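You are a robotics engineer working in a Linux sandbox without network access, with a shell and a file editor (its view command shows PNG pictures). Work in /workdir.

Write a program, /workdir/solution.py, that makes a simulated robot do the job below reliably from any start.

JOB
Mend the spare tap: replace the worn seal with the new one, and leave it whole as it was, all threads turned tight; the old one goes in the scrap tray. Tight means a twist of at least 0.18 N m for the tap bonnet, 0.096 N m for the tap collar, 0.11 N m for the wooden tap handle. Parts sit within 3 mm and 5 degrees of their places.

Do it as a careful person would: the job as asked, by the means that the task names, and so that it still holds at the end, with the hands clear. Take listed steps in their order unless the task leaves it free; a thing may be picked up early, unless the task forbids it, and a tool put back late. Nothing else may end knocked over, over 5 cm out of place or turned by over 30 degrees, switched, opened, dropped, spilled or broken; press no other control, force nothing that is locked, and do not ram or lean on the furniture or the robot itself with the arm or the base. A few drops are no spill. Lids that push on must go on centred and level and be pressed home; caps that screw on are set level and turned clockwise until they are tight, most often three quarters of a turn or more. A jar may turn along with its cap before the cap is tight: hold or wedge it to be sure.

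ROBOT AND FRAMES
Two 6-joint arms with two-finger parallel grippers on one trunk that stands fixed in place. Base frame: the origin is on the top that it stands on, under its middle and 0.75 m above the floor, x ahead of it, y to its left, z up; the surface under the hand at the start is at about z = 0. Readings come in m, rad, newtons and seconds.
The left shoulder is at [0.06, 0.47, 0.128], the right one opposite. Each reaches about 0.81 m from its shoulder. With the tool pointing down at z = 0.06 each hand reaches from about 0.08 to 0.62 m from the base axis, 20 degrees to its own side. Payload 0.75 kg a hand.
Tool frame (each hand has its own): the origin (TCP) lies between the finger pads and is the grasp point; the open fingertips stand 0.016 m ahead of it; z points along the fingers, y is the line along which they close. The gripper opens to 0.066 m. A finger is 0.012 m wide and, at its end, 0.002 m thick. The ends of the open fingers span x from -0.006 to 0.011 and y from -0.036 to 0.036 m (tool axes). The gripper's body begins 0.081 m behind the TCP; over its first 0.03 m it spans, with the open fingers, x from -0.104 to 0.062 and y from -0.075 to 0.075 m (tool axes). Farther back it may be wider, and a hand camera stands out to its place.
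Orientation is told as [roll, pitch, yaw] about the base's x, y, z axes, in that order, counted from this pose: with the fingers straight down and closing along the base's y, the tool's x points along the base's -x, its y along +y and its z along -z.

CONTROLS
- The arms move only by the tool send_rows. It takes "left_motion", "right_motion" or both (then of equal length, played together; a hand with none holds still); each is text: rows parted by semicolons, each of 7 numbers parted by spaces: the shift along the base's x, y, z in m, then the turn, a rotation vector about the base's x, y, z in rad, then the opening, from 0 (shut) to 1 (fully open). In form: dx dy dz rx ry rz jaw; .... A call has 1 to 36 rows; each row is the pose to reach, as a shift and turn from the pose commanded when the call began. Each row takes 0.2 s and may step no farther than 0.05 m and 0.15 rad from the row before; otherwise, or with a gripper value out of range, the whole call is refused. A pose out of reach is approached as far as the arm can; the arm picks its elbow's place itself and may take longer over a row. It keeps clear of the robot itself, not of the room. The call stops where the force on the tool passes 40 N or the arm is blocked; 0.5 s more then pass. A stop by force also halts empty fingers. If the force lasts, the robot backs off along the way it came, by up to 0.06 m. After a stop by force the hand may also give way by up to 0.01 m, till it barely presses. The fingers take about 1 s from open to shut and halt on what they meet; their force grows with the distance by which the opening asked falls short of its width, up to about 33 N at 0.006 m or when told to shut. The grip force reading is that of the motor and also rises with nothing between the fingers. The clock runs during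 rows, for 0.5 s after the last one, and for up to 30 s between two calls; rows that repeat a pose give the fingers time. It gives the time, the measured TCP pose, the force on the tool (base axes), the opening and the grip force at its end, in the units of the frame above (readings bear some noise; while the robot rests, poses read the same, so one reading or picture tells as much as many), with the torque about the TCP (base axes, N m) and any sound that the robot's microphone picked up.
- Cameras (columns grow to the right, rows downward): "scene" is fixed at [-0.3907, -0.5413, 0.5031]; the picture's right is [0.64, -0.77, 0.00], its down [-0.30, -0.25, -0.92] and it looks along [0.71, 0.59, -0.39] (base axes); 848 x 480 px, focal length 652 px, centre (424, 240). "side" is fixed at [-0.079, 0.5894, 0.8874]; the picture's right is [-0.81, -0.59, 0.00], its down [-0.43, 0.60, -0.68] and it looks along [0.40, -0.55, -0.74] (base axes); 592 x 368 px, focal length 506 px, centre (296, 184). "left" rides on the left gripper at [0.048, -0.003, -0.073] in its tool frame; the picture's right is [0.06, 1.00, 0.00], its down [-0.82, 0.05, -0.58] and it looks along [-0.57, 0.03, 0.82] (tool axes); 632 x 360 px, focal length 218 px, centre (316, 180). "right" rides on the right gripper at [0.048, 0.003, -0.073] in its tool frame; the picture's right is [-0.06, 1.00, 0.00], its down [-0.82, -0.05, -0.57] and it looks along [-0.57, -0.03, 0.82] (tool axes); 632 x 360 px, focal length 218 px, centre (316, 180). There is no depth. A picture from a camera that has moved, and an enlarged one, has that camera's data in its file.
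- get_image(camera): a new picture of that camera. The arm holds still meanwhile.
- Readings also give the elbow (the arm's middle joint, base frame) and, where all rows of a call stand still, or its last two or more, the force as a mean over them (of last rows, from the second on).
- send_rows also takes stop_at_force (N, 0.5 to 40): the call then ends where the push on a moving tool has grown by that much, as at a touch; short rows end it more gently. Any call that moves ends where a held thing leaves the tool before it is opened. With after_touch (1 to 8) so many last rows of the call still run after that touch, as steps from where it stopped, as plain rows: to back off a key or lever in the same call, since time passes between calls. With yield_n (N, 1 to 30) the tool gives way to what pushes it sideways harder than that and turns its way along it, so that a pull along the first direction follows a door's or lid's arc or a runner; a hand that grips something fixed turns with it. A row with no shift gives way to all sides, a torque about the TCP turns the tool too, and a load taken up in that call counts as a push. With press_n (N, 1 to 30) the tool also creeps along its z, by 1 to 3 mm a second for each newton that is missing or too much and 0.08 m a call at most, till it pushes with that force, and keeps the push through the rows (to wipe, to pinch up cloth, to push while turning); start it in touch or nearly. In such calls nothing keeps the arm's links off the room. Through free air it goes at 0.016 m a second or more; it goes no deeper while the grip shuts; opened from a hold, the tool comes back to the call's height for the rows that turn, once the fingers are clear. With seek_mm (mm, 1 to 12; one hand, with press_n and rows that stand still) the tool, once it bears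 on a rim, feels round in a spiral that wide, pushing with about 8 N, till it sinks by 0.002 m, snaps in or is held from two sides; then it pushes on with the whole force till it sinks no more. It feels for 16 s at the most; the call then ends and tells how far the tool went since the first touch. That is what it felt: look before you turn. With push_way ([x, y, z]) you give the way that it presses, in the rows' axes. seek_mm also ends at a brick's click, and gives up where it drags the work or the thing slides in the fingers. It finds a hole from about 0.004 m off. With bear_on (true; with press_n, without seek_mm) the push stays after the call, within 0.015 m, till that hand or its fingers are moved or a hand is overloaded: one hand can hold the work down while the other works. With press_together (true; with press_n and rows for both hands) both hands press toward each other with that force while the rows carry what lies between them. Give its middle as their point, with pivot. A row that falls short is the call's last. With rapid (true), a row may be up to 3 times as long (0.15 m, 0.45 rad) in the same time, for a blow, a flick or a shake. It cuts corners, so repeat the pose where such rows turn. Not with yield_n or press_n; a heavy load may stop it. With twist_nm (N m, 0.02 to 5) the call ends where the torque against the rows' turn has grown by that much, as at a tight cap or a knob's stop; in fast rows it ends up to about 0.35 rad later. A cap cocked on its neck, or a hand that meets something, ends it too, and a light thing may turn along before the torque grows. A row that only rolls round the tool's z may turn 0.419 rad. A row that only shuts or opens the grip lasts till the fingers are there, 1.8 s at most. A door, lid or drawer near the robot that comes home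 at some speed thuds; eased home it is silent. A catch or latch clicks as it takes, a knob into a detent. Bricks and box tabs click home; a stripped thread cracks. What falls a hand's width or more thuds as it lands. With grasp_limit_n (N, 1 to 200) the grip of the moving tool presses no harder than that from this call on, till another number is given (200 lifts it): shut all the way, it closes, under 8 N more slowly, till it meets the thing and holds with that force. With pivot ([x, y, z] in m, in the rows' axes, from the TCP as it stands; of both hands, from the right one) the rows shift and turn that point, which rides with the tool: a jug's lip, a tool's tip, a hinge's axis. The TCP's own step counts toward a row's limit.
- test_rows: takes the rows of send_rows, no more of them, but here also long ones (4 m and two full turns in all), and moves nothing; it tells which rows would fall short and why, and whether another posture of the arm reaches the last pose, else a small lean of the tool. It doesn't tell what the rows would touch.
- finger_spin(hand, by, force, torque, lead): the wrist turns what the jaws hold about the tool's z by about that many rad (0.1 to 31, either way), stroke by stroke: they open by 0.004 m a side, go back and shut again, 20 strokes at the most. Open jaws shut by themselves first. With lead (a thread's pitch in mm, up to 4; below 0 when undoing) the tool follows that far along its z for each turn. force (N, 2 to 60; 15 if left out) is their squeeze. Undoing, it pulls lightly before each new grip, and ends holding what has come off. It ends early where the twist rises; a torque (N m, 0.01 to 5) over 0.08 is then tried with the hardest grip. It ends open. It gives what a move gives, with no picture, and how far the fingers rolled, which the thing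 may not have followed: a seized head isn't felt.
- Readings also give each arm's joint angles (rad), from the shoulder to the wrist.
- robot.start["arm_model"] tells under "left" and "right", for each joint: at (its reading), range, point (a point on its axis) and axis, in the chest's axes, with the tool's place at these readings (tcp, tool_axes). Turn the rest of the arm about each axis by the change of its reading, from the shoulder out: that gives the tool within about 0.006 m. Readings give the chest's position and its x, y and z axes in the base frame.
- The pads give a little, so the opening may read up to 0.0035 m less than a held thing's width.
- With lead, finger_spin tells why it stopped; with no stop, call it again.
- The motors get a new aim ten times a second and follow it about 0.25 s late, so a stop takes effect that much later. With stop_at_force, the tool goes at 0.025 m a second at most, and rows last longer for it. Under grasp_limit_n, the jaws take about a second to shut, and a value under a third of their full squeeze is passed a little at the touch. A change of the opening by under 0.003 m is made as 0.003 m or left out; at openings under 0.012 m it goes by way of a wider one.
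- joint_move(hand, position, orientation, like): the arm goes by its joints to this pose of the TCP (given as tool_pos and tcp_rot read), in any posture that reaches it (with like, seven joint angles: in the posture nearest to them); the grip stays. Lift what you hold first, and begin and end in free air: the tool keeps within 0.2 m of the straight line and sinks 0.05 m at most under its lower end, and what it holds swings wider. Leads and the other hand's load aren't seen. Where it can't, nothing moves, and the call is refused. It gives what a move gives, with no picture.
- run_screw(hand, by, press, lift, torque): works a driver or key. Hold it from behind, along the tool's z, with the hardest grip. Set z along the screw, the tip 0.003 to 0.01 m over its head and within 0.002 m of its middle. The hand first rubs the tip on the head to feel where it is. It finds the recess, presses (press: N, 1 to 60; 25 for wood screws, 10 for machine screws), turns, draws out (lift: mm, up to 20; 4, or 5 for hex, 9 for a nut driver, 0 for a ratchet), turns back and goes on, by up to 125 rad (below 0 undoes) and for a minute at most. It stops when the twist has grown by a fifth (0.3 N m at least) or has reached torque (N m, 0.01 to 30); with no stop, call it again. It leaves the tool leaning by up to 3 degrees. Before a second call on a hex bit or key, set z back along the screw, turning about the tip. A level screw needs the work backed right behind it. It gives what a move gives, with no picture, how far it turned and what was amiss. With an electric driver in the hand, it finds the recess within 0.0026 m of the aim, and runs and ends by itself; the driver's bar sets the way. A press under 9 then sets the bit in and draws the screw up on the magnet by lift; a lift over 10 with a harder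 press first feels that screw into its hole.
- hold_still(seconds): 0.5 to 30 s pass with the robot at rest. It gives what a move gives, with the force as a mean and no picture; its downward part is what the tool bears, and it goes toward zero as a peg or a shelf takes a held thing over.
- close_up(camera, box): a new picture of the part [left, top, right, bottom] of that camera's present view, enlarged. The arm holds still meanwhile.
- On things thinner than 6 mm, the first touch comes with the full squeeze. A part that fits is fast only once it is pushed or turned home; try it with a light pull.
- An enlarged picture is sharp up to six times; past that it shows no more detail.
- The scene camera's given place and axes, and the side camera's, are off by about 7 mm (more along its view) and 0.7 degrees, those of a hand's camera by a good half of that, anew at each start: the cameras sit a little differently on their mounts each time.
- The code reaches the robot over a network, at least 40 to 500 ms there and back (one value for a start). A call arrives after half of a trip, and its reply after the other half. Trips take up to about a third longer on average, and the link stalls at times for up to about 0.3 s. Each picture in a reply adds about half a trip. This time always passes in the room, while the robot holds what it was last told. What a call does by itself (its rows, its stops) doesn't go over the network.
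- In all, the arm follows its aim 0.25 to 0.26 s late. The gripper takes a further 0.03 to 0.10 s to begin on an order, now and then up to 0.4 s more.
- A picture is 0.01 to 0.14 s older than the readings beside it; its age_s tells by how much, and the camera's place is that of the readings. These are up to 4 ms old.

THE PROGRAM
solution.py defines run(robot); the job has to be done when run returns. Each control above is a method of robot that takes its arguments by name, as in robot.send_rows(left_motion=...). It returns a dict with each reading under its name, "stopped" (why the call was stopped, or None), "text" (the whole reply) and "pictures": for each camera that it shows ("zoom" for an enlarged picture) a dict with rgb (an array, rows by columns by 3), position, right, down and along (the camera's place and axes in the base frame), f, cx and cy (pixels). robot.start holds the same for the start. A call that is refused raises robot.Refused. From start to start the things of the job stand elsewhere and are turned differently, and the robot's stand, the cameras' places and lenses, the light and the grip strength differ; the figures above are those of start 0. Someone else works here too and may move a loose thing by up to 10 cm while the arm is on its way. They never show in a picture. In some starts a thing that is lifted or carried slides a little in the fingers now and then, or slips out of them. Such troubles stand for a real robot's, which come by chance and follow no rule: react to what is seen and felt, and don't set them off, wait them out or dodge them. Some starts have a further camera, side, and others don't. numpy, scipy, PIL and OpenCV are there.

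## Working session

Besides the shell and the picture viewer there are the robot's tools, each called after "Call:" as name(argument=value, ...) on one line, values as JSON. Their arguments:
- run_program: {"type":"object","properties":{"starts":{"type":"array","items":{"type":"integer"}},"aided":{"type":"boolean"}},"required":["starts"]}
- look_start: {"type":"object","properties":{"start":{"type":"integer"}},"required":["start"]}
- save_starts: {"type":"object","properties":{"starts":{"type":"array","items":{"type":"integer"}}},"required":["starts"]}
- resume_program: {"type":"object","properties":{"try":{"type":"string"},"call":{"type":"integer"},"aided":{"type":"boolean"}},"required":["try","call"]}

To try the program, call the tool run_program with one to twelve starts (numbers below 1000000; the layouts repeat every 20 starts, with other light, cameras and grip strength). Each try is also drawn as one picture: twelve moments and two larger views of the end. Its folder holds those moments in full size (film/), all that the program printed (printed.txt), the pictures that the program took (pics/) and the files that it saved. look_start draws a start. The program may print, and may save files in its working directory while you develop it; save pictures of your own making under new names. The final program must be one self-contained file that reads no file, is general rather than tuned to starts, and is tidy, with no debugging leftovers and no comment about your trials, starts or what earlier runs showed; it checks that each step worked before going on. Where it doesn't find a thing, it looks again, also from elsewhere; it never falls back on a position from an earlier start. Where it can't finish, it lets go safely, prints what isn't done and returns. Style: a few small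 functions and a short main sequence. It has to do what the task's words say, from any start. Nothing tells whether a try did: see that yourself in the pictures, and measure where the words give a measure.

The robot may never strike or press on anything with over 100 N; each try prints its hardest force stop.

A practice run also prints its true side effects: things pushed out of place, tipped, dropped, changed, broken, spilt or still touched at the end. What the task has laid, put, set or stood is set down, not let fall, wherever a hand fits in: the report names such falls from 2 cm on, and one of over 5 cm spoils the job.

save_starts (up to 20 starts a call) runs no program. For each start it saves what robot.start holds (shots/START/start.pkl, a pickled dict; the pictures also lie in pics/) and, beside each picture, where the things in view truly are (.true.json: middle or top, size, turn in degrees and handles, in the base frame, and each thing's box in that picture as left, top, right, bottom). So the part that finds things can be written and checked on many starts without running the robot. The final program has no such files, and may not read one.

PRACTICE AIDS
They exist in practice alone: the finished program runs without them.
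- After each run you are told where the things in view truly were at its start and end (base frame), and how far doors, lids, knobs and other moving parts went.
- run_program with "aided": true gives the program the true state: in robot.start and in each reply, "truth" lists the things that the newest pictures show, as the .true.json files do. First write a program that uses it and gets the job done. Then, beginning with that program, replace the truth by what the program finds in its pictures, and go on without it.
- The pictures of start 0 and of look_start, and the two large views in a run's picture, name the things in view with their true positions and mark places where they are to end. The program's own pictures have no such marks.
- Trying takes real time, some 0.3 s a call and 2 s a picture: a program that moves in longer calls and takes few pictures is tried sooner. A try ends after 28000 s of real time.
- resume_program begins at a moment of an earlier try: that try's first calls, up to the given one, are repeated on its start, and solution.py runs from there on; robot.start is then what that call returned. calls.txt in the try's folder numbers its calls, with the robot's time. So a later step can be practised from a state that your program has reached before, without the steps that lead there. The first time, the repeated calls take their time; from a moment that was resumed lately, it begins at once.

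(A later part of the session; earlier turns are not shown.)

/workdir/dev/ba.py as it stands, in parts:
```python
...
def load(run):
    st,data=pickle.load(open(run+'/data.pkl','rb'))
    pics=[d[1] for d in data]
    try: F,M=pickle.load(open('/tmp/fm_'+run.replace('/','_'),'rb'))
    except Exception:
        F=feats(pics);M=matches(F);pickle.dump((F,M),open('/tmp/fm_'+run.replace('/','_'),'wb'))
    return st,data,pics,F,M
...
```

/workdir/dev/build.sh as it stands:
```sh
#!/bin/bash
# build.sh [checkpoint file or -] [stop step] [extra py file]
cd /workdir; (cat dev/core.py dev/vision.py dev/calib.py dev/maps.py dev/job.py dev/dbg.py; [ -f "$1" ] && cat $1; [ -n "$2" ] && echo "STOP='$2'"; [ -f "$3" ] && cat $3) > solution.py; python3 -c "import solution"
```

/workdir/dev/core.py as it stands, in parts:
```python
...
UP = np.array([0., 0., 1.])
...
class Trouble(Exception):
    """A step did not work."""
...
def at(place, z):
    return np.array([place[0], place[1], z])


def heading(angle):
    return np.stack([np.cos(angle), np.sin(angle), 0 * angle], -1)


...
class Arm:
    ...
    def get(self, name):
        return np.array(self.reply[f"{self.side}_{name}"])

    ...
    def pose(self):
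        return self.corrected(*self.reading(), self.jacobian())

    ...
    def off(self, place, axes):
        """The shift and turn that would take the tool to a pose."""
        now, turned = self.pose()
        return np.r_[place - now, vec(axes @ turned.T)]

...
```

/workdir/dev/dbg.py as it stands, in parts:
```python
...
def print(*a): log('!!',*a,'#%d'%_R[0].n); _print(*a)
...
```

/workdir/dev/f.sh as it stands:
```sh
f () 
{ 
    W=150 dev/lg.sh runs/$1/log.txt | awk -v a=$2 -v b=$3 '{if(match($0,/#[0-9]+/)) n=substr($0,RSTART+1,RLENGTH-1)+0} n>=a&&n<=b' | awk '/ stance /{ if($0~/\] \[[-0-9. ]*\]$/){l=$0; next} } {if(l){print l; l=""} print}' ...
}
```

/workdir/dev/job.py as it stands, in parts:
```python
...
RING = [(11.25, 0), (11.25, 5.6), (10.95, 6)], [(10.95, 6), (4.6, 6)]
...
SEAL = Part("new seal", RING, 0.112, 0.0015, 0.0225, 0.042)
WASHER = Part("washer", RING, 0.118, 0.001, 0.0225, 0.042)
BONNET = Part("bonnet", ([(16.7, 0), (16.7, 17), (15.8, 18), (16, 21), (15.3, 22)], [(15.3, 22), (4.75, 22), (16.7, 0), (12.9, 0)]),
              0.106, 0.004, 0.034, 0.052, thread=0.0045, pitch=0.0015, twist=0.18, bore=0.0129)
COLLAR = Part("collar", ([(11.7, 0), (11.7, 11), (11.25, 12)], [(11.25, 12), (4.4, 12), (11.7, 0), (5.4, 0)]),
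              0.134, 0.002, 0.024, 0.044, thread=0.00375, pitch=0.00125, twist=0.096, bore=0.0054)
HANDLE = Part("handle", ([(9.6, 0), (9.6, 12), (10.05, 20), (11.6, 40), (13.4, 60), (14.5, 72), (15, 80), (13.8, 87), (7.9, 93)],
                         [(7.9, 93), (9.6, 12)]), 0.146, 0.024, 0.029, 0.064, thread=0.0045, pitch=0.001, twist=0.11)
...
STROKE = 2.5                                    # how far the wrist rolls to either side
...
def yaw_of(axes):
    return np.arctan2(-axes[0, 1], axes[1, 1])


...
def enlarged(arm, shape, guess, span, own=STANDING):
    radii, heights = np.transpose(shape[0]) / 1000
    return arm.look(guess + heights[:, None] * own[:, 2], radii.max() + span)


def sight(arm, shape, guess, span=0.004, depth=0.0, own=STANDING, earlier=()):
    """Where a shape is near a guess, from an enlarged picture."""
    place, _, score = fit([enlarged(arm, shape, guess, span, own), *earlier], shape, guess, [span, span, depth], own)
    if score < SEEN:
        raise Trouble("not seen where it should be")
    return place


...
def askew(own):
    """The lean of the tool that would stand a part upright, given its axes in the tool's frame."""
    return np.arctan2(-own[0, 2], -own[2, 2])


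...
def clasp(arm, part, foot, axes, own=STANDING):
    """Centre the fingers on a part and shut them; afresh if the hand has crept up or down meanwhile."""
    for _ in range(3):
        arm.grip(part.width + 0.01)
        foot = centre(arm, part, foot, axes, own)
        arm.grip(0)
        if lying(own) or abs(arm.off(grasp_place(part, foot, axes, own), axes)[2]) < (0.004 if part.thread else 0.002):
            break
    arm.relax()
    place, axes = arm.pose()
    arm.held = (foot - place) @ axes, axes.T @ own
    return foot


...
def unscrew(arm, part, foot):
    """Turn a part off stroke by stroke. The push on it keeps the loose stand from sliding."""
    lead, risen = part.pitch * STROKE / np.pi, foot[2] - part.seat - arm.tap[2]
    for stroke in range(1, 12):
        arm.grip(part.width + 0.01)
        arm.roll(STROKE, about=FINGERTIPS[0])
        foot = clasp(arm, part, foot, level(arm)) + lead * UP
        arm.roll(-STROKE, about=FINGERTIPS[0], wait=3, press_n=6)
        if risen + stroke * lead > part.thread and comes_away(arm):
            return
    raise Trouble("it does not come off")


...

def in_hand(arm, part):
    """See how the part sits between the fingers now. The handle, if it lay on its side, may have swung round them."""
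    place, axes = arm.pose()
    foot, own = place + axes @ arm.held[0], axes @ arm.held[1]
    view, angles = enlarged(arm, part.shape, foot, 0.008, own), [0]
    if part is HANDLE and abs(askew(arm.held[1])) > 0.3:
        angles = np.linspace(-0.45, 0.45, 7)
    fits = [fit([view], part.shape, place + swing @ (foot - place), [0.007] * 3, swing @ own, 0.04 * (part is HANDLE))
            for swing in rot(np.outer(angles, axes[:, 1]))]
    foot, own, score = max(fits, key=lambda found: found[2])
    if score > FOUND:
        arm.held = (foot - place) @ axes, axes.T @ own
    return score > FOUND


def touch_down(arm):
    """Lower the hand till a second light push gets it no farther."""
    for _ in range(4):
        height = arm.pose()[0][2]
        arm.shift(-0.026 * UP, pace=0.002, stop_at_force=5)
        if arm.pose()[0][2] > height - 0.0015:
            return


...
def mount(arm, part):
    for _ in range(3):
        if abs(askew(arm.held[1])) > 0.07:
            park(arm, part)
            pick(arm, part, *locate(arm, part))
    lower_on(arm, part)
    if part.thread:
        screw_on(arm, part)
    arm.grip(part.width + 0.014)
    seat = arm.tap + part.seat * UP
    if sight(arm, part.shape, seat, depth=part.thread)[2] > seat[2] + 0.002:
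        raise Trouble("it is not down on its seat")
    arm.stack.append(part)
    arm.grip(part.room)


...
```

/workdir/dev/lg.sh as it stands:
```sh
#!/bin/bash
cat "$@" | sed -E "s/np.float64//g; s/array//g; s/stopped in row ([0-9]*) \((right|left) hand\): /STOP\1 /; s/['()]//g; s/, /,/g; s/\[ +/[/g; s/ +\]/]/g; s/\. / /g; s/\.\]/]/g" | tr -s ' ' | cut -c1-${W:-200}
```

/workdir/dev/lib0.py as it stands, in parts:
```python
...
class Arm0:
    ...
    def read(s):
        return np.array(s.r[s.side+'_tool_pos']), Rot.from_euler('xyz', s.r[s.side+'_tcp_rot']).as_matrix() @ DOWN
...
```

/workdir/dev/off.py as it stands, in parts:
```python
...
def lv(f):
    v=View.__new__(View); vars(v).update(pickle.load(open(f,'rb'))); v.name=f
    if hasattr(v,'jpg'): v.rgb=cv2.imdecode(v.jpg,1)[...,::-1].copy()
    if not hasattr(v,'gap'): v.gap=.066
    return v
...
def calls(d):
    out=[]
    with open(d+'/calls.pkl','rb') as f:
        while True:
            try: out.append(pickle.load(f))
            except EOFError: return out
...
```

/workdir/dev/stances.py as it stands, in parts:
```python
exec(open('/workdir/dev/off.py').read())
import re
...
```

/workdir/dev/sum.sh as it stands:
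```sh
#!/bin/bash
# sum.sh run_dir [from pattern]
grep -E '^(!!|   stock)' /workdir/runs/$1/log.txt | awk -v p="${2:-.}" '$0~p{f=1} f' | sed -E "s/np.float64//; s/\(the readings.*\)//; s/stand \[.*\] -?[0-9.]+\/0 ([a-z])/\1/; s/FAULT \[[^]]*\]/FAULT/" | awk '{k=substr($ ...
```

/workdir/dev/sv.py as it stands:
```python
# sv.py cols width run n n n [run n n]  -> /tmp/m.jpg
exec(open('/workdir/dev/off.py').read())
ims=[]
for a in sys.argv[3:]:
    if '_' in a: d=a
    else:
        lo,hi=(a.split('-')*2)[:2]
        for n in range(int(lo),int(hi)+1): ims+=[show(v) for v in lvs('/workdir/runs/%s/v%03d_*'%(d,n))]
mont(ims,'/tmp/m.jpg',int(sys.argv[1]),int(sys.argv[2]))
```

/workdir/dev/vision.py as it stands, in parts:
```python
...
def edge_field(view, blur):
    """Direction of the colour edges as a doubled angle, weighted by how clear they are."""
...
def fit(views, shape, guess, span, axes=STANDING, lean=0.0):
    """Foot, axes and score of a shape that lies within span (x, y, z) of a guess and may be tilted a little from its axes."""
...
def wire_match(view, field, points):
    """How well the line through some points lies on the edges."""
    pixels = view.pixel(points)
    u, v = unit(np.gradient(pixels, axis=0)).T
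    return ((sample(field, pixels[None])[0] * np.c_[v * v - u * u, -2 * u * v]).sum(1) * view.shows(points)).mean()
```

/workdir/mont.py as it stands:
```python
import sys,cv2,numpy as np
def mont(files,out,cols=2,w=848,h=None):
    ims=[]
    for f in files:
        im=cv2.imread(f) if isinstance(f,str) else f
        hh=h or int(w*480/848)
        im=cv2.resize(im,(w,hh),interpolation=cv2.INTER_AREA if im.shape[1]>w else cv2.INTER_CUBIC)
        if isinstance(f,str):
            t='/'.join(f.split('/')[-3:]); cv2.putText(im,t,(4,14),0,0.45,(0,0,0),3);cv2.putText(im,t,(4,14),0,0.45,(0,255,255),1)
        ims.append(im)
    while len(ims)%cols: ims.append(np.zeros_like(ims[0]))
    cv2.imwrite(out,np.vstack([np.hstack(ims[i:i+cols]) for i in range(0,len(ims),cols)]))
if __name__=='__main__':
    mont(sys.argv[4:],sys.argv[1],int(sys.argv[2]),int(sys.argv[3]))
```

View /tmp/m.jpg

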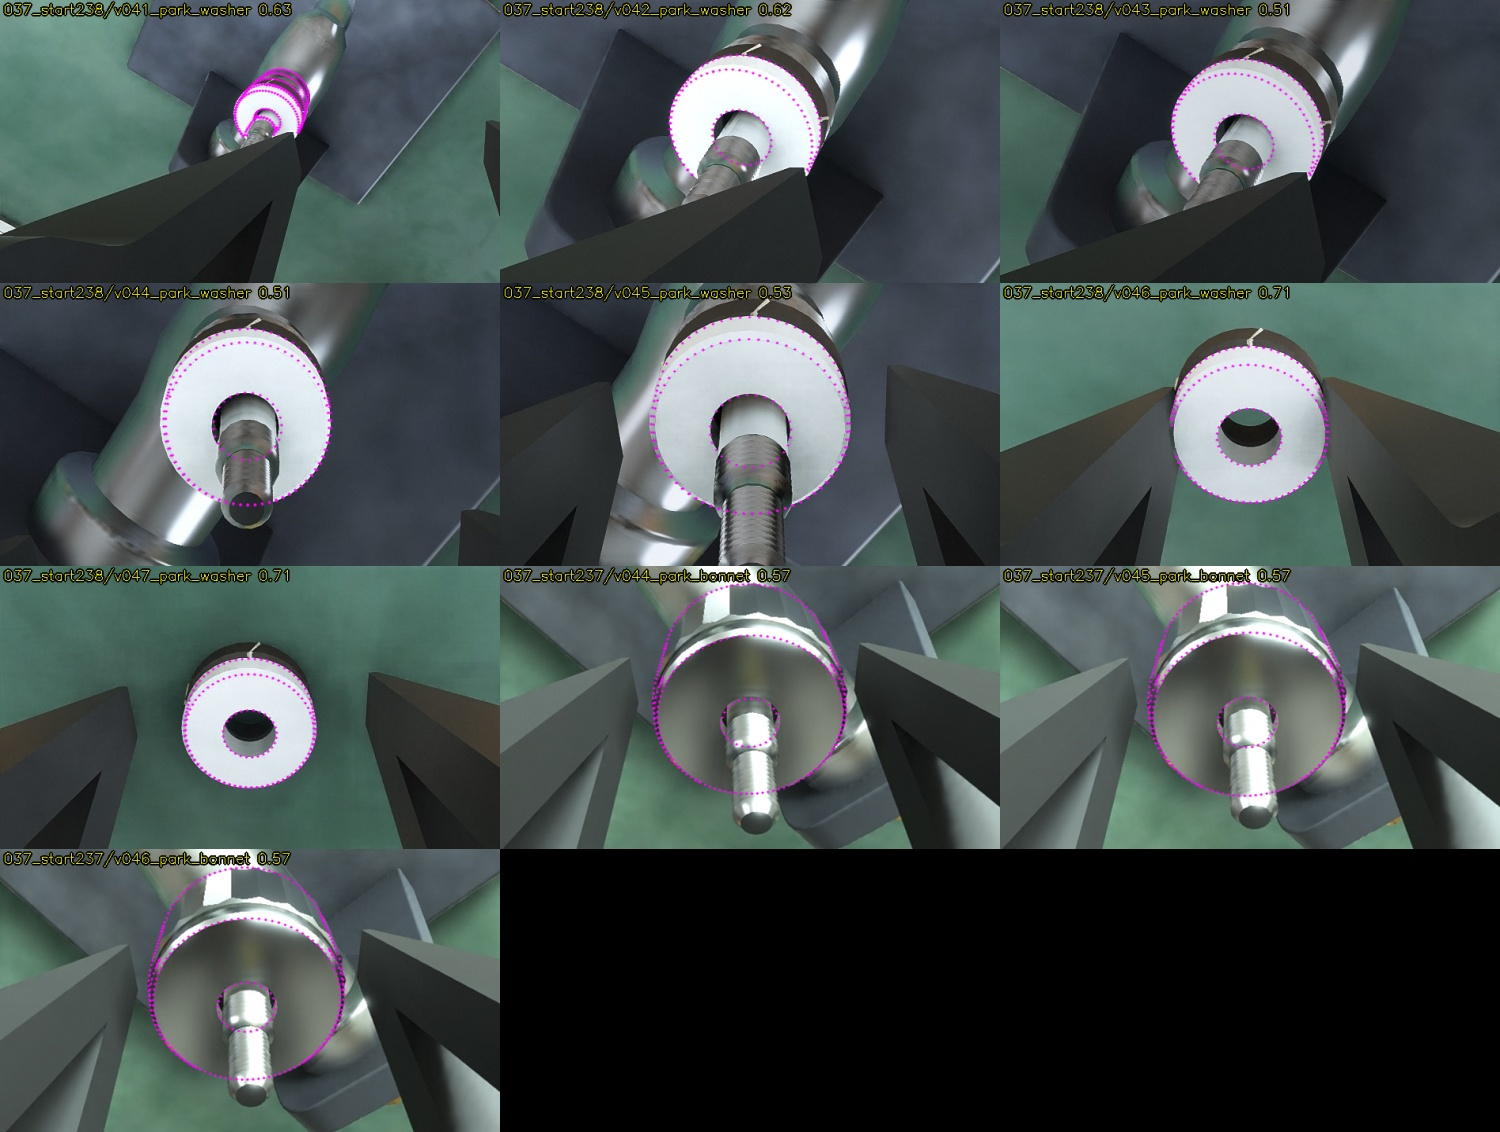

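```bash
cd /workdir; cat > /tmp/t1.py <<'EOF'
exec(open('/workdir/dev/off.py').read())
res=[]
for f in sorted(glob.glob('/workdir/runs/0[23]*/v*_park_washer.pkl')):
    try: d=pickle.load(open(f,'rb'))
    except Exception: continue
    if not d.get('who','').startswith('in_hand'): continue
    v=lv(f)
    toward=np.arctan2(*(v.place-v.fit)[1::-1])
    out=[]
    for blur in (0.9,2.0):
        fld=edge_field(v,blur)
        out.append(max(wire_match(v,fld,v.fit+0.0112*heading(toward+np.linspace(-0.9,0.9,30))-dz*UP) for dz in np.arange(0.005,0.0071,0.0005)))
        out.append(wire_match(v,fld,v.fit+0.0112*heading(toward+np.linspace(-0.9,0.9,30))-0.006*UP))
    tool=v.tool[1].T@(v.fit-v.tool[0])
    res.append((out,f,v.score,tool))
res.sort(key=lambda r:-r[0][0])
print(len(res))
for o,f,s,t in res[:12]: print(np.round(o,2),f[14:],round(s,2),(t*1000).round(1))
EOF
python3 /tmp/t1.py
```

```text
64
[0.83 0.8  0.9  0.88] 036_start215/v252_park_washer.pkl 0.66 [ 0.6 -0.1 14.4]
[0.43 0.06 0.67 0.22] 037_start238/v046_park_washer.pkl 0.71 [ 2.9 -0.2 15.2]
[0.08 0.04 0.14 0.12] 025_start11/v044_park_washer.pkl 0.69 [ 2.9  0.4 18.8]
[0.07 0.04 0.08 0.06] 036_start219/v111_park_washer.pkl 0.73 [ 2.1 -0.2 18.2]
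[0.06 0.02 0.13 0.03] 026_start107/v044_park_washer.pkl 0.7 [ 1.7 -0.1 18. ]
[0.06 0.02 0.04 0.03] 025_start4/v046_park_washer.pkl 0.73 [ 2.5  0.5 18.2]
[0.06 0.01 0.12 0.04] 027_start118/v047_park_washer.pkl 0.77 [ 2.3 -0.2 17.7]
[0.06 0.06 0.07 0.06] 033_start153/v045_park_washer.pkl 0.67 [ 3.5 -0.1 17.4]
[ 0.06 -0.03  0.08 -0.  ] 027_start110/v046_park_washer.pkl 0.74 [ 4.1 -0.2 18.1]
[0.06 0.01 0.11 0.06] 027_start112/v047_park_washer.pkl 0.75 [ 3.6 -0.  17.9]
[ 0.05 -0.04  0.1  -0.02] 027_start116/v046_park_washer.pkl 0.72 [ 2.6 -0.2 18.8]
[0.05 0.02 0.06 0.04] 027_start115/v047_park_washer.pkl 0.67 [ 4.1 -0.1 19.1]
```

```bash
cd /workdir; python3 dev/sv.py 3 600 036_start215 250-254 037_start238 46; dev/sum.sh 036_start215 . 30
```

```text
 stock 5 handle [171,-34,193] -70.0/0
!! FAULT to tap 0.378 z 0.207
!! handle: the fingers are empty #154
 stock 4 handle [236,-393,47] 1.0/0
!! FAULT to tap 0.173 z 0.206
!! collar: the fingers are empty #307
 stock 3 collar [131,-181,6] -136.0/0
!! FAULT to tap 0.480 z 0.206
!! bonnet: the fingers are empty #474
 stock 2 bonnet [172,-560,11] 147.0/0
!! FAULT to tap 0.387 z 0.205
!! washer: the fingers are empty #597
 stock 1 washer [358,-390,11] 2.0/90
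 stock 1 worn [171,-34,115] -70.0/0
!! FAULT to tap 0.088 z 0.199
!! worn seal: the fingers are empty #763
 stock 0 worn [157,26,14] -88.0/0
!! FAULT to tap 0.292 z 0.213
!! washer: the fingers are empty #974
 stock 1 washer [239,-337,3] 89.0/0
!! FAULT to tap 0.295 z 0.208
!! bonnet: the fingers are empty #1123
 stock 2 bonnet [296,-533,206] -179.0/0
!! FAULT to tap 0.378 z 0.211
!! collar: the fingers are empty #1451
 stock 3 collar [268,-431,6] 104.0/0
!! FAULT to tap 0.499 z 0.200
!! handle: the fingers are empty #1626
 stock 4 handle [438,-471,47] 32.0/0
```

View /tmp/m.jpg

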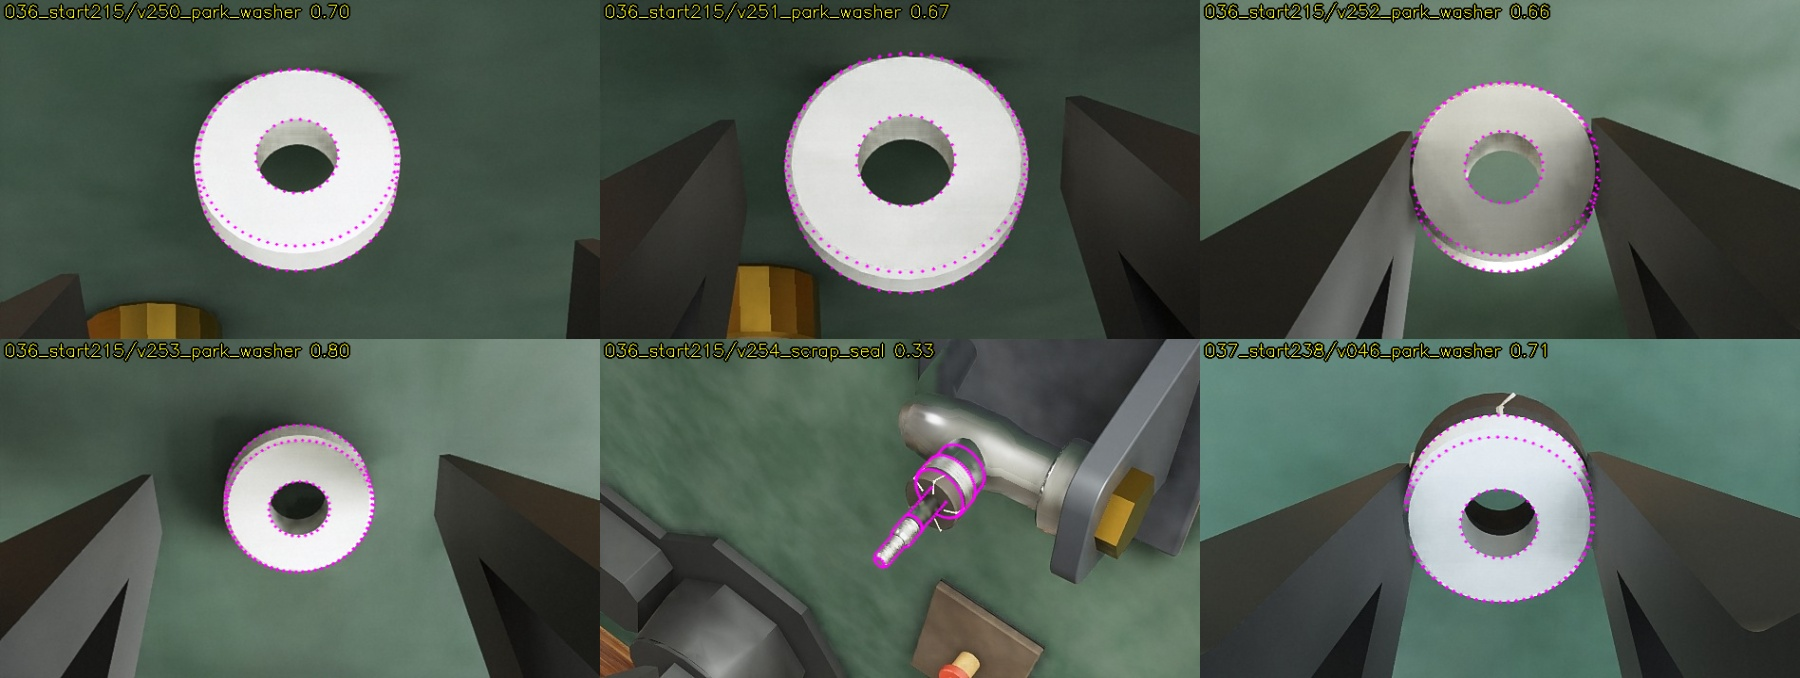

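```bash
cd /workdir; cat > /tmp/t2.py <<'EOF'
import glob,pickle,numpy as np,collections
seat=dict(handle=.146,collar=.134,bonnet=.106,washer=.118,seal=.112)
rows=collections.defaultdict(list)
for d in sorted(glob.glob('/workdir/runs/03[2367]_*')):
    lv={}; 
    for f in sorted(glob.glob(d+'/v*.pkl'),key=lambda s:int(s.split('/v')[-1].split('_')[0])):
        step,part=f[:-4].split('_')[-2:]
        if step not in('park','mount'): continue
        v=pickle.load(open(f,'rb'))
        w=v['who'].split('<')[0]
        if step=='park' and w=='inspect' and v['span'][0]==0.005 and part in('handle','collar','bonnet') and v['fit'][2]>0.09: lv.setdefault(part,v['fit'][2]-seat[part])
        if step=='mount' and w=='mount' and len(lv)==3:
            z=v['fit'][2]-seat[part]
            rows[part].append((z-min(lv.values()),z-np.median(list(lv.values()))))
for p,r in rows.items():
    r=np.array(r)*1000; print(p,len(r),'min-level',r[:,0].mean().round(2),r[:,0].std().round(2),r[:,0].max().round(2),'median',r[:,1].mean().round(2),r[:,1].std().round(2),np.sort(r[:,1])[-3:].round(2))
EOF
python3 /tmp/t2.py; grep -n "level" dev/job.py dev/maps.py dev/calib.py dev/dbg.py | grep -v "level(arm)"; sed -n 303,320p dev/job.py
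```

```text
seal 19 min-level 0.0 0.0 0.0 median -0.42 0.41 [-0.07 -0.06 -0.04]
washer 19 min-level 0.0 0.0 0.0 median -0.42 0.41 [-0.07 -0.06 -0.04]
bonnet 19 min-level 0.24 0.57 1.8 median -0.18 0.56 [0.37 0.44 0.73]
collar 19 min-level 0.66 0.61 2.3 median 0.17 0.49 [0.77 0.87 0.98]
handle 18 min-level 0.42 0.41 1.29 median -0.02 0.49 [0.51 0.59 0.63]
dev/job.py:54:        self.level = np.inf         # height of the table under the tap
dev/job.py:246:            return at(place, place[2] if np.isinf(arm.level) else arm.level)
dev/job.py:479:        arm.level = min(arm.level, foot[2] - part.seat)
dev/job.py:480:        arm.tap = at(foot, arm.level)
def take_stock(arm, part):
    """Map the arm's half of the table, and forget where the part was unless it is on the tap."""
    shots = sweep(arm)
    if arm.first is None:
        calibrate(arm, shots)
    views = [arm.view(*shot) for shot in shots]
    arm.ground, arm.red = ground_map(views, 0.006), red_specks(views)
    if arm.first is None:
        arm.first = arm.ground
    if part is WORN:
        arm.tray = yellow_tray(arm, views)
    if part in arm.places:
        arm.near = arm.places.pop(part)[0]
    arm.tap = find_tap(arm, part)
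    fields = [edge_field(view, 1.1) for view in views]
    arm.facing = max((rot(yaw * UP) for yaw in np.arange(0, 2 * np.pi, 0.05)),
                     key=lambda own: sum(wire_match(*seen, arm.tap + STAND @ own.T) for seen in zip(views, fields)))
```

```bash
cd /workdir; cat > /tmp/t3.py <<'EOF'
exec(open('/workdir/dev/off.py').read())
import collections
seat=dict(handle=.146,collar=.134,bonnet=.106,washer=.118,seal=.112)
rows=collections.defaultdict(list)
for d in sorted(glob.glob('/workdir/runs/0[23][2367]_*')):
    L={}
    for f in sorted(glob.glob(d+'/v*.pkl'),key=lambda s:int(s.split('/v')[-1].split('_')[0])):
        step,part=f[:-4].split('_')[-2:]
        if step not in('park','mount'): continue
        try: v=pickle.load(open(f,'rb')); w=v['who'].split('<')[0]; v['span']
        except Exception: continue
        if step=='park' and w=='inspect' and v['span'][0]==0.005 and part in('handle','collar','bonnet') and v['fit'][2]>0.09: L.setdefault(part,v['fit'][2]-seat[part])
        if step=='mount' and w=='mount' and len(L)==3 and part in('seal','washer'):
            v=lv(f); g=at(v.guess,np.median(list(L.values()))+seat[part])
            p,_,s=fit([v],RING,g,[.004,.004,.005])
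            rows[part].append(((p-g)[2]*1000,s,v.score))
for p,r in rows.items():
    r=np.array(r); print(p,len(r),r[:,0].round(1),r[:,1].round(2),sep='\n')
EOF
python3 /tmp/t3.py
```

```text
seal
19
[ 0.5  0.5  1.9  0.7  0.4  0.8  0.1  0.9  0.  -0.   0.3 -0.2  0.1  0.7 -0.4  1.   0.9  0.7  0.9]
[0.59 0.69 0.63 0.64 0.61 0.63 0.58 0.61 0.58 0.66 0.58 0.59 0.65 0.63 0.64 0.55 0.62 0.61 0.53]
washer
19
[ 2.   1.   1.2  0.6  0.4  0.9  0.2  1.2  1.   1.   0.9  0.9  0.3  1.1 -0.1  0.6  0.4  1.3  1.3]
[0.47 0.55 0.55 0.51 0.52 0.53 0.48 0.5  0.51 0.51 0.52 0.53 0.51 0.49 0.54 0.5  0.5  0.48 0.51]
```

```bash
cd /workdir; cp dev/job.py dev/old/job_v7.py; python3 - <<'EOF'
p='/workdir/dev/job.py'; s=open(p).read()
def rep(a,b):
    global s
    assert s.count(a)==1,(a,s.count(a)); s=s.replace(a,b)
rep('RING, 0.118, 0.001, 0.0225','RING, 0.118, 0.0016, 0.0225')
rep('< (0.004 if part.thread else 0.002):','< (0.004 if part.thread else 0.0014):')
rep('''        self.level = np.inf         # height of the table under the tap
''','''        self.levels = {}            # height of the table under the tap, as told by each threaded part while it was tight
''')
rep('''            return at(place, place[2] if np.isinf(arm.level) else arm.level)
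''','''            return at(place, np.median([*arm.levels.values()] or place[2]))
''')
rep('''        arm.level = min(arm.level, foot[2] - part.seat)
        arm.tap = at(foot, arm.level)
''','''        arm.levels.setdefault(part, foot[2] - part.seat)
        arm.tap = at(foot, np.median([*arm.levels.values()]))
''')
rep('''part.pitch * STROKE / np.pi, foot[2] - part.seat - arm.tap[2]
''','''part.pitch * STROKE / np.pi, max(foot[2] - part.seat - arm.tap[2], 0)
''')
rep('''    if sight(arm, part.shape, seat, depth=part.thread)[2] > seat[2] + 0.002:
''','''    if sight(arm, part.shape, seat, depth=0.005)[2] > seat[2] + 0.003:
''')
rep('''def touch_down(arm):''','''def doubled(arm):
    """Whether the rim of a second ring shows under the one that is held."""
    place, axes = arm.pose()
    foot = place + axes @ arm.held[0]
    view, arc = enlarged(arm, RING, foot, 0.008), 0.0112 * heading(yaw_of(axes) + np.pi + np.linspace(-0.9, 0.9, 30))
    return max(wire_match(view, edge_field(view, 2), foot + arc - depth * UP) for depth in np.linspace(0.005, 0.007, 5)) > 0.35


def touch_down(arm):''')
rep('''    in_hand(arm, part)
    lean, stands''','''    in_hand(arm, part)
    if part is WASHER and arm.stack and abs(askew(arm.held[1])) < 0.07 and doubled(arm):
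        mount(arm, part)
        raise Trouble("the seal has come along with it")
    lean, stands''')
open(p,'w').write(s)
EOF
cat > /tmp/t4.py <<'EOF'
exec(open('/workdir/dev/off.py').read())
res=[]
for f in sorted(glob.glob('/workdir/runs/0[23]*/v*_washer.pkl')):
    try: d=pickle.load(open(f,'rb'))
    except Exception: continue
    if not d.get('who','').startswith('in_hand<set_down'): continue
    v=lv(f); place,axes=v.tool
    if abs(askew(axes.T@v.fit_axes))>0.07: continue
    arc=0.0112*heading(yaw_of(axes)+np.pi+np.linspace(-.9,.9,30))
    res.append((max(wire_match(v,edge_field(v,2),v.fit+arc-dz*UP) for dz in np.linspace(.005,.007,5)),f))
res.sort(reverse=True); print(len(res),[(round(a,2),f[14:]) for a,f in res[:4]])
EOF
python3 /tmp/t4.py
```

```text
61 [(np.float64(0.66), '037_start238/v046_park_washer.pkl'), (np.float64(0.15), '025_start11/v044_park_washer.pkl'), (np.float64(0.1), '037_start237/v055_park_washer.pkl'), (np.float64(0.1), '027_start118/v047_park_washer.pkl')]
```

```bash
cd /workdir; cat > /tmp/deep.py <<'EOF'

_pick2=pick
def pick(arm,part,*a):
    if not hasattr(arm,'levels'): arm.levels={p:arm.level+0.0004 for p in (HANDLE,COLLAR,BONNET)} if np.isfinite(arm.level) else {}
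    WASHER.grasp=-0.001 if arm.attempt==0 and _step[0]=='park_washer' else 0.0016
    return _pick2(arm,part,*a)
_W0=Worker
def Worker(*a):
    arm=_W0(*a)
    if not hasattr(arm,'levels'): arm.levels={p:arm.level+0.0004 for p in (HANDLE,COLLAR,BONNET)} if np.isfinite(arm.level) else {}
    return arm
EOF
dev/build.sh runs/037_start238/cp_04_park_washer_call303.txt mount_bonnet /tmp/deep.py; . dev/f.sh; grep -n '!!' runs/037_start254/log.txt | cut -c1-200; grep -n '==' runs/037_start254/log.txt
```

```text
647:!! bonnet: the force on the tool passed its limit at 40 N (the readings are from after the stop) #670
716:!! bonnet: not seen where it should be #752
11:== park_handle call 10 t 14.9
127:== park_collar call 138 t 190.2
211:== park_bonnet call 222 t 299.2
297:== park_washer call 308 t 409.5
352:== scrap_seal call 363 t 7.4
436:== mount_seal call 461 t 470.4
506:== mount_washer call 531 t 644.7
576:== mount_bonnet call 600 t 714.3
857:== mount_collar call 903 t 1103.8
985:== mount_handle call 1029 t 1275.6
1118:== end 1161
```

Call:
resume_program(try="037_start238", call=303, aided=true)

```text
start 238: the program ran to its end; ended at 786 s after 408 calls; force stops 0; side effects: none; picture: runs/038_start238/film.png
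truly, at the start (base frame, m): spare tap stand middle [0.243, -0.142, 0.076], turned -69.0 degrees; new seal middle [0.269, -0.361, 0.027], turned -86.0 degrees; tap bonnet middle [0.243, -0.142, 0.117], turned -69.0 degrees; tap collar middle [0.243, -0.142, 0.14], turned -69.0 degrees; wooden tap handle middle [0.243, -0.142, 0.193], turned -69.0 degrees; tap scrap top [0.347, 0.106, 0.004], turned -63.0 degrees; seal board middle [0.269, -0.361, 0.017], turned -86.0 degrees; spare tap leaflet middle [0.591, -0.113, 0.133], turned -78.0 degrees
truly, at the end (base frame, m): spare tap stand middle [0.243, -0.142, 0.076], turned -69.0 degrees; new seal middle [0.243, -0.142, 0.115], turned 89.0 degrees; friction washer middle [0.243, -0.142, 0.121], turned -147.0 degrees; tap bonnet middle [0.341, -0.545, 0.011], turned 129.0 degrees; tap collar middle [0.334, -0.474, 0.006], turned 142.0 degrees; wooden tap handle middle [0.494, -0.472, 0.047], turned -11.0 degrees; worn seal middle [0.345, 0.109, 0.007], turned 93.0 degrees; tap scrap top [0.347, 0.106, 0.004], turned -63.0 degrees; seal board middle [0.269, -0.361, 0.017], turned -86.0 degrees; scrap tray middle [0.347, 0.106, 0.013], turned -63.0 degrees; spare tap leaflet middle [0.591, -0.113, 0.133], turned -78.0 degrees
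washer: the seal has come along with it
stopped
```

```bash
cd /workdir; W=190 dev/lg.sh runs/037_start254/log.txt | sed -n '615,650p'; python3 - <<'EOF'
import sys; sys.path.insert(0,'/workdir/dev')
exec(open('/workdir/dev/off.py').read())
for n,k,kw,r in calls('/workdir/runs/037_start254'):
    if 667<=n<=671 and k=='send_rows':
        print(n,{a:(b if a!='right_motion' else (len(b.split(';')),b.split(';')[-1])) for a,b in kw.items()}); print(r['text'][:500]); print(r['right_joint angles'],r['right_force'],r['right_torque'])
EOF
```

```text
 settle<lower_on<mount #639 p [328 -22.3 181.5] t [0.2 0.2] gap 31.5 F [-3.1 -6.4 -2.4] T 0.0 q6 -2.48 
 settle<lower_on<mount #640 p [330.5 -21.3 184] t [0.1 0.2] gap 31.5 F [-3.9 -5.7 -2.4] T -0.01 q6 -2.49 
 settle<lower_on<mount #641 p [331.6 -21.1 183.3] t [0.1 0.2] gap 31.5 F [-2.3 -4.3 -2.1] T 0.02 q6 -2.49 
 settle<lower_on<mount #642 p [332.1 -21.3 183.1] t [0.1 0.2] gap 31.5 F [-3.5 -5 -3.4] T -0.01 q6 -2.49 
 settle<lower_on<mount #643 p [333.4 -20.4 183] t [0.2 0.7] gap 31.5 F [1.8 2.2 1.2] T -0.03 q6 -2.49 
 settle<lower_on<mount #644 p [332.9 -21.4 177.1] t [-0 0.1] gap 31.5 F [3.1 4.7 0.3] T 0.02 q6 -2.49 
 settle<lower_on<mount #645 p [332 -20 183.7] t [0.3 0.5] gap 31.5 F [-1.1 -1.7 -1.2] T 0.01 q6 -2.49 
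 settle<lower_on<mount #646 p [331.9 -20.5 177.5] t [0.2 0.1] gap 31.5 F [3 4.8 0.7] T 0.0 q6 -2.49 
 settle<lower_on<mount #647 p [332.3 -20 178.7] t [0.4 0.3] gap 31.5 F [2.7 4.5 1] T 0.02 q6 -2.49 
 settle<lower_on<mount #648 p [332.4 -19.7 177.8] t [0.3 0.3] gap 31.5 F [3.3 4.9 1] T 0.03 q6 -2.49 
 slide<lower_on<mount #649 p [331.5 -20.7 177.7] t [0 0] gap 31.5 F [-0.1 0.6 -0.5] T -0.01 q6 -2.49 
 slide<lower_on<mount #650 p [331.7 -20.6 175.2] t [0 0] gap 31.5 F [1.2 1.5 1.7] T -0.04 q6 -2.49 
 slide<lower_on<mount #651 p [333.2 -21.4 173] t [-0 -0.1] gap 31.5 F [1.7 2.8 0.8] T 0.0 q6 -2.49 
 slide<lower_on<mount #652 p [332.9 -21.6 170.9] t [-0.2 -0.2] gap 31.5 F [2.8 5.1 1.8] T -0.03 q6 -2.50 
 slide<lower_on<mount #653 p [332 -20.8 164.8] t [-0.3 -0.2] gap 31.5 F [4.3 7.3 0.6] T 0.04 q6 -2.50 
 slide<lower_on<mount #654 p [331.7 -21.6 163.3] t [0.1 0.2] gap 31.5 F [1.2 1.8 -0.7] T -0.01 q6 -2.49 
 slide<lower_on<mount #655 p [332.2 -20.8 163.5] t [0.4 0.3] gap 31.5 F [-2.5 -3.9 -1.9] T 0.0 q6 -2.49 
 slide<lower_on<mount #656 p [333.1 -19.1 162.7] t [0.3 0.2] gap 31.5 F [-3.6 -5.7 -3.5] T 0.0 q6 -2.49 
 slide<lower_on<mount #657 p [332.9 -19.1 162.6] t [0.2 0.2] gap 31.5 F [2.3 3.8 0.3] T 0.02 q6 -2.49 
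 slide<lower_on<mount #658 p [332.1 -20.6 159.2] t [-0.1 -0.2] gap 31.5 F [3.9 6.2 0] T -0.02 q6 -2.49 
 slide<lower_on<mount #659 p [331.8 -21 155.7] t [-0.1 -0.3] gap 31.5 F [2.2 4.6 -0.4] T 0.03 q6 -2.49 
 slide<lower_on<mount #660 p [331.9 -20.4 151.5] t [-0.1 -0.1] gap 31.5 F [5 6.9 -0.3] T 0.0 q6 -2.49 
 slide<lower_on<mount #661 p [332 -20.5 149.1] t [-0 -0.1] gap 31.5 F [4.4 7.4 1.1] T -0.01 q6 -2.50 
 slide<lower_on<mount #662 p [331.8 -21.1 146.5] t [-0 0.2] gap 31.5 F [4.4 7.4 0.9] T 0.02 q6 -2.49 
 slide<lower_on<mount #663 p [331.2 -21.5 145.9] t [-0.2 0.3] gap 31.5 F [1 1.9 0.5] T 0.06 q6 -2.49 
 slide<lower_on<mount #664 p [331.9 -21.7 145.9] t [0.1 0.2] gap 31.5 F [-0.6 -2.4 -0.1] T 0.02 q6 -2.49 
 slide<lower_on<mount #665 p [332.2 -21.5 143.7] t [0.1 -0.1] gap 31.5 F [-2.9 -3.3 -2.1] T 0.02 q6 -2.49 
 slide<lower_on<mount #666 p [332.3 -20.7 138] t [-0.2 -0.4] gap 31.5 F [-3.1 -4 -2.7] T 0.03 q6 -2.49 
 slide<lower_on<mount #667 p [331.8 -19.7 133.6] t [-0.1 -0.3] gap 31.7 F [4.4 8.5 1.4] T 0.01 q6 -2.49 
 slide<lower_on<mount #668 p [331.8 -19.6 133.6] t [-0.1 -0.3] gap 31.5 F [5 9.1 -3.1] T 0.02 q6 -2.49 
 slide<lower_on<mount #669 p [331.5 -21.2 136.2] t [0.1 0.3] gap 31.5 F [5.5 10.1 0.6] T 0.01 q6 -2.49 
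 roll<turn_in<screw_on #670 p [331.3 -20.6 133.7] t [0.2 0.7] gap 31.5 F [0.4 2.2 0.5] T -0.01 q6 -2.49 STOP4 the force on the tool passed its limit 
!! bonnet: the force on the tool passed its limit at 40 N the readings are from after the stop #670
 comes_away<let_go<let_go #671 p [330.7 -21.2 155.4] t [0 0.5] gap 31.5 F [-2.5 -4.2 -2.9] T -0.01 q6 -2.49 
 slide<lift_off<let_go #672 p [330.6 -21.2 155.9] t [0.2 0.5] gap 31.5 F [0 0.3 -1.5] T -0.02 q6 -2.49 
 slide<lift_off<let_go #673 p [330.9 -21 161.8] t [0.2 0.7] gap 31.5 F [-1.2 -2.6 -3] T 0.0 q6 -2.49 
667 {'right_motion': (1, '-0.00037 -0.00049 0.00694 0.01887 -0.01143 0.00009 0.00000')}
clock: 783.9
left_tool_pos: [0.2773, 0.4771, 0.3229]
left_tcp_rot: [0.038, 0.019, 0.056]
left_force: [-0.9, 1.1, 0.1]
left_torque: [-0.02, 0.01, 0.01]
left_finger_gap: 0.0418
left_grasp_force: 0.1
left_joint angles: [0.002, -0.403, 0.0, 1.651, -0.038, 1.915, 0.045]
left_elbow: [-0.0032, 0.47, 0.4272]
right_tool_pos: [0.3263, -0.026, 0.1319]
right_tcp_rot: [0.025, -0.045, -2.765]
right_force: [4.4, 8.5, 1.4]
right_torque: [-0.25, 0.11, 0.01]
right_finger_gap: 0.0317
right_grasp_force: 32.3
right_
[1.028, 0.644, 0.0, 0.93, 0.007, 1.618, -2.492] [4.4, 8.5, 1.4] [-0.25, 0.11, 0.01]
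668 {'right_motion': (1, '0.00036 -0.00080 0.00168 0.00395 -0.00201 -0.00160 0.00000')}
clock: 784.8
left_tool_pos: [0.2773, 0.4771, 0.3229]
left_tcp_rot: [0.038, 0.019, 0.056]
left_force: [0.8, -0.2, 0.9]
left_torque: [-0.02, -0.02, 0.0]
left_finger_gap: 0.0418
left_grasp_force: 0.1
left_joint angles: [0.002, -0.403, 0.0, 1.651, -0.038, 1.915, 0.045]
left_elbow: [-0.0032, 0.47, 0.4272]
right_tool_pos: [0.3263, -0.0259, 0.1319]
right_tcp_rot: [0.025, -0.045, -2.765]
right_force: [5.0, 9.1, -3.1]
right_torque: [-0.22, 0.13, 0.02]
right_finger_gap: 0.0315
right_grasp_force: 33.1
righ
[1.028, 0.642, 0.0, 0.932, 0.007, 1.618, -2.492] [5.0, 9.1, -3.1] [-0.22, 0.13, 0.02]
669 {'right_motion': (1, '0.00034 -0.00089 0.00167 0.00395 -0.00201 -0.00160 0.00000')}
clock: 785.8
left_tool_pos: [0.2773, 0.4771, 0.3229]
left_tcp_rot: [0.038, 0.019, 0.056]
left_force: [0.6, 0.1, -0.1]
left_torque: [0.01, 0.01, 0.02]
left_finger_gap: 0.0418
left_grasp_force: 0.2
left_joint angles: [0.002, -0.403, 0.0, 1.651, -0.038, 1.915, 0.045]
left_elbow: [-0.0032, 0.47, 0.4272]
right_tool_pos: [0.326, -0.0275, 0.1344]
right_tcp_rot: [0.017, -0.038, -2.768]
right_force: [5.5, 10.1, 0.6]
right_torque: [-0.1, 0.03, 0.01]
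right_finger_gap: 0.0315
right_grasp_force: 33.3
right_j
[1.026, 0.628, 0.0, 0.948, 0.009, 1.606, -2.491] [5.5, 10.1, 0.6] [-0.1, 0.03, 0.01]
670 {'right_motion': (20, ' 0.00343 -0.00223 -0.00004 -0.04407 0.02461 -4.99074 0.00000'), 'press_n': 5, 'twist_nm': 0.1}
clock: 787.1
left_tool_pos: [0.2773, 0.4771, 0.3229]
left_tcp_rot: [0.038, 0.019, 0.056]
left_force: [-0.1, -0.2, -1.1]
left_torque: [0.0, 0.01, 0.04]
left_finger_gap: 0.0418
left_grasp_force: 0.1
left_joint angles: [0.002, -0.403, 0.0, 1.651, -0.038, 1.915, 0.045]
left_elbow: [-0.0032, 0.47, 0.4272]
right_tool_pos: [0.3258, -0.0269, 0.1318]
right_tcp_rot: [0.012, -0.033, -2.768]
right_force: [0.4, 2.2, 0.5]
right_torque: [-0.05, 0.07, -0.01]
right_finger_gap: 0.0315
right_grasp_force: 32.8
righ
[1.026, 0.623, 0.0, 0.967, 0.009, 1.585, -2.489] [0.4, 2.2, 0.5] [-0.05, 0.07, -0.01]
671 {'right_motion': (14, ' 0.00000 0.00000 0.00000 0.00000 0.00000 0.00000 0.00000'), 'press_n': 2, 'push_way': [0, 0, 1]}
clock: 790.6
left_tool_pos: [0.2773, 0.4771, 0.3229]
left_tcp_rot: [0.038, 0.019, 0.058]
left_force: [0.4, 0.0, -0.2]
left_mean force: [-0.06, 0.01, -0.07]
left_torque: [0.0, 0.0, 0.0]
left_finger_gap: 0.0418
left_grasp_force: 0.0
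left_joint angles: [0.002, -0.403, 0.0, 1.651, -0.038, 1.915, 0.045]
left_elbow: [-0.0032, 0.47, 0.4272]
right_tool_pos: [0.3253, -0.0274, 0.1536]
right_tcp_rot: [0.014, -0.037, -2.768]
right_force: [-2.5, -4.2, -2.9]
right_mean force: [-1.73, -2.85, -2.47]
right_torqu
[1.026, 0.625, 0.0, 0.892, 0.01, 1.662, -2.489] [-2.5, -4.2, -2.9] [0.02, -0.07, -0.01]
```

```bash
cd /workdir; dev/build.sh; df -h /workdir | tail -1; du -sh runs
```

```text
/dev/vda        252G  8.5G   73G  11% /
6.7G	runs
```

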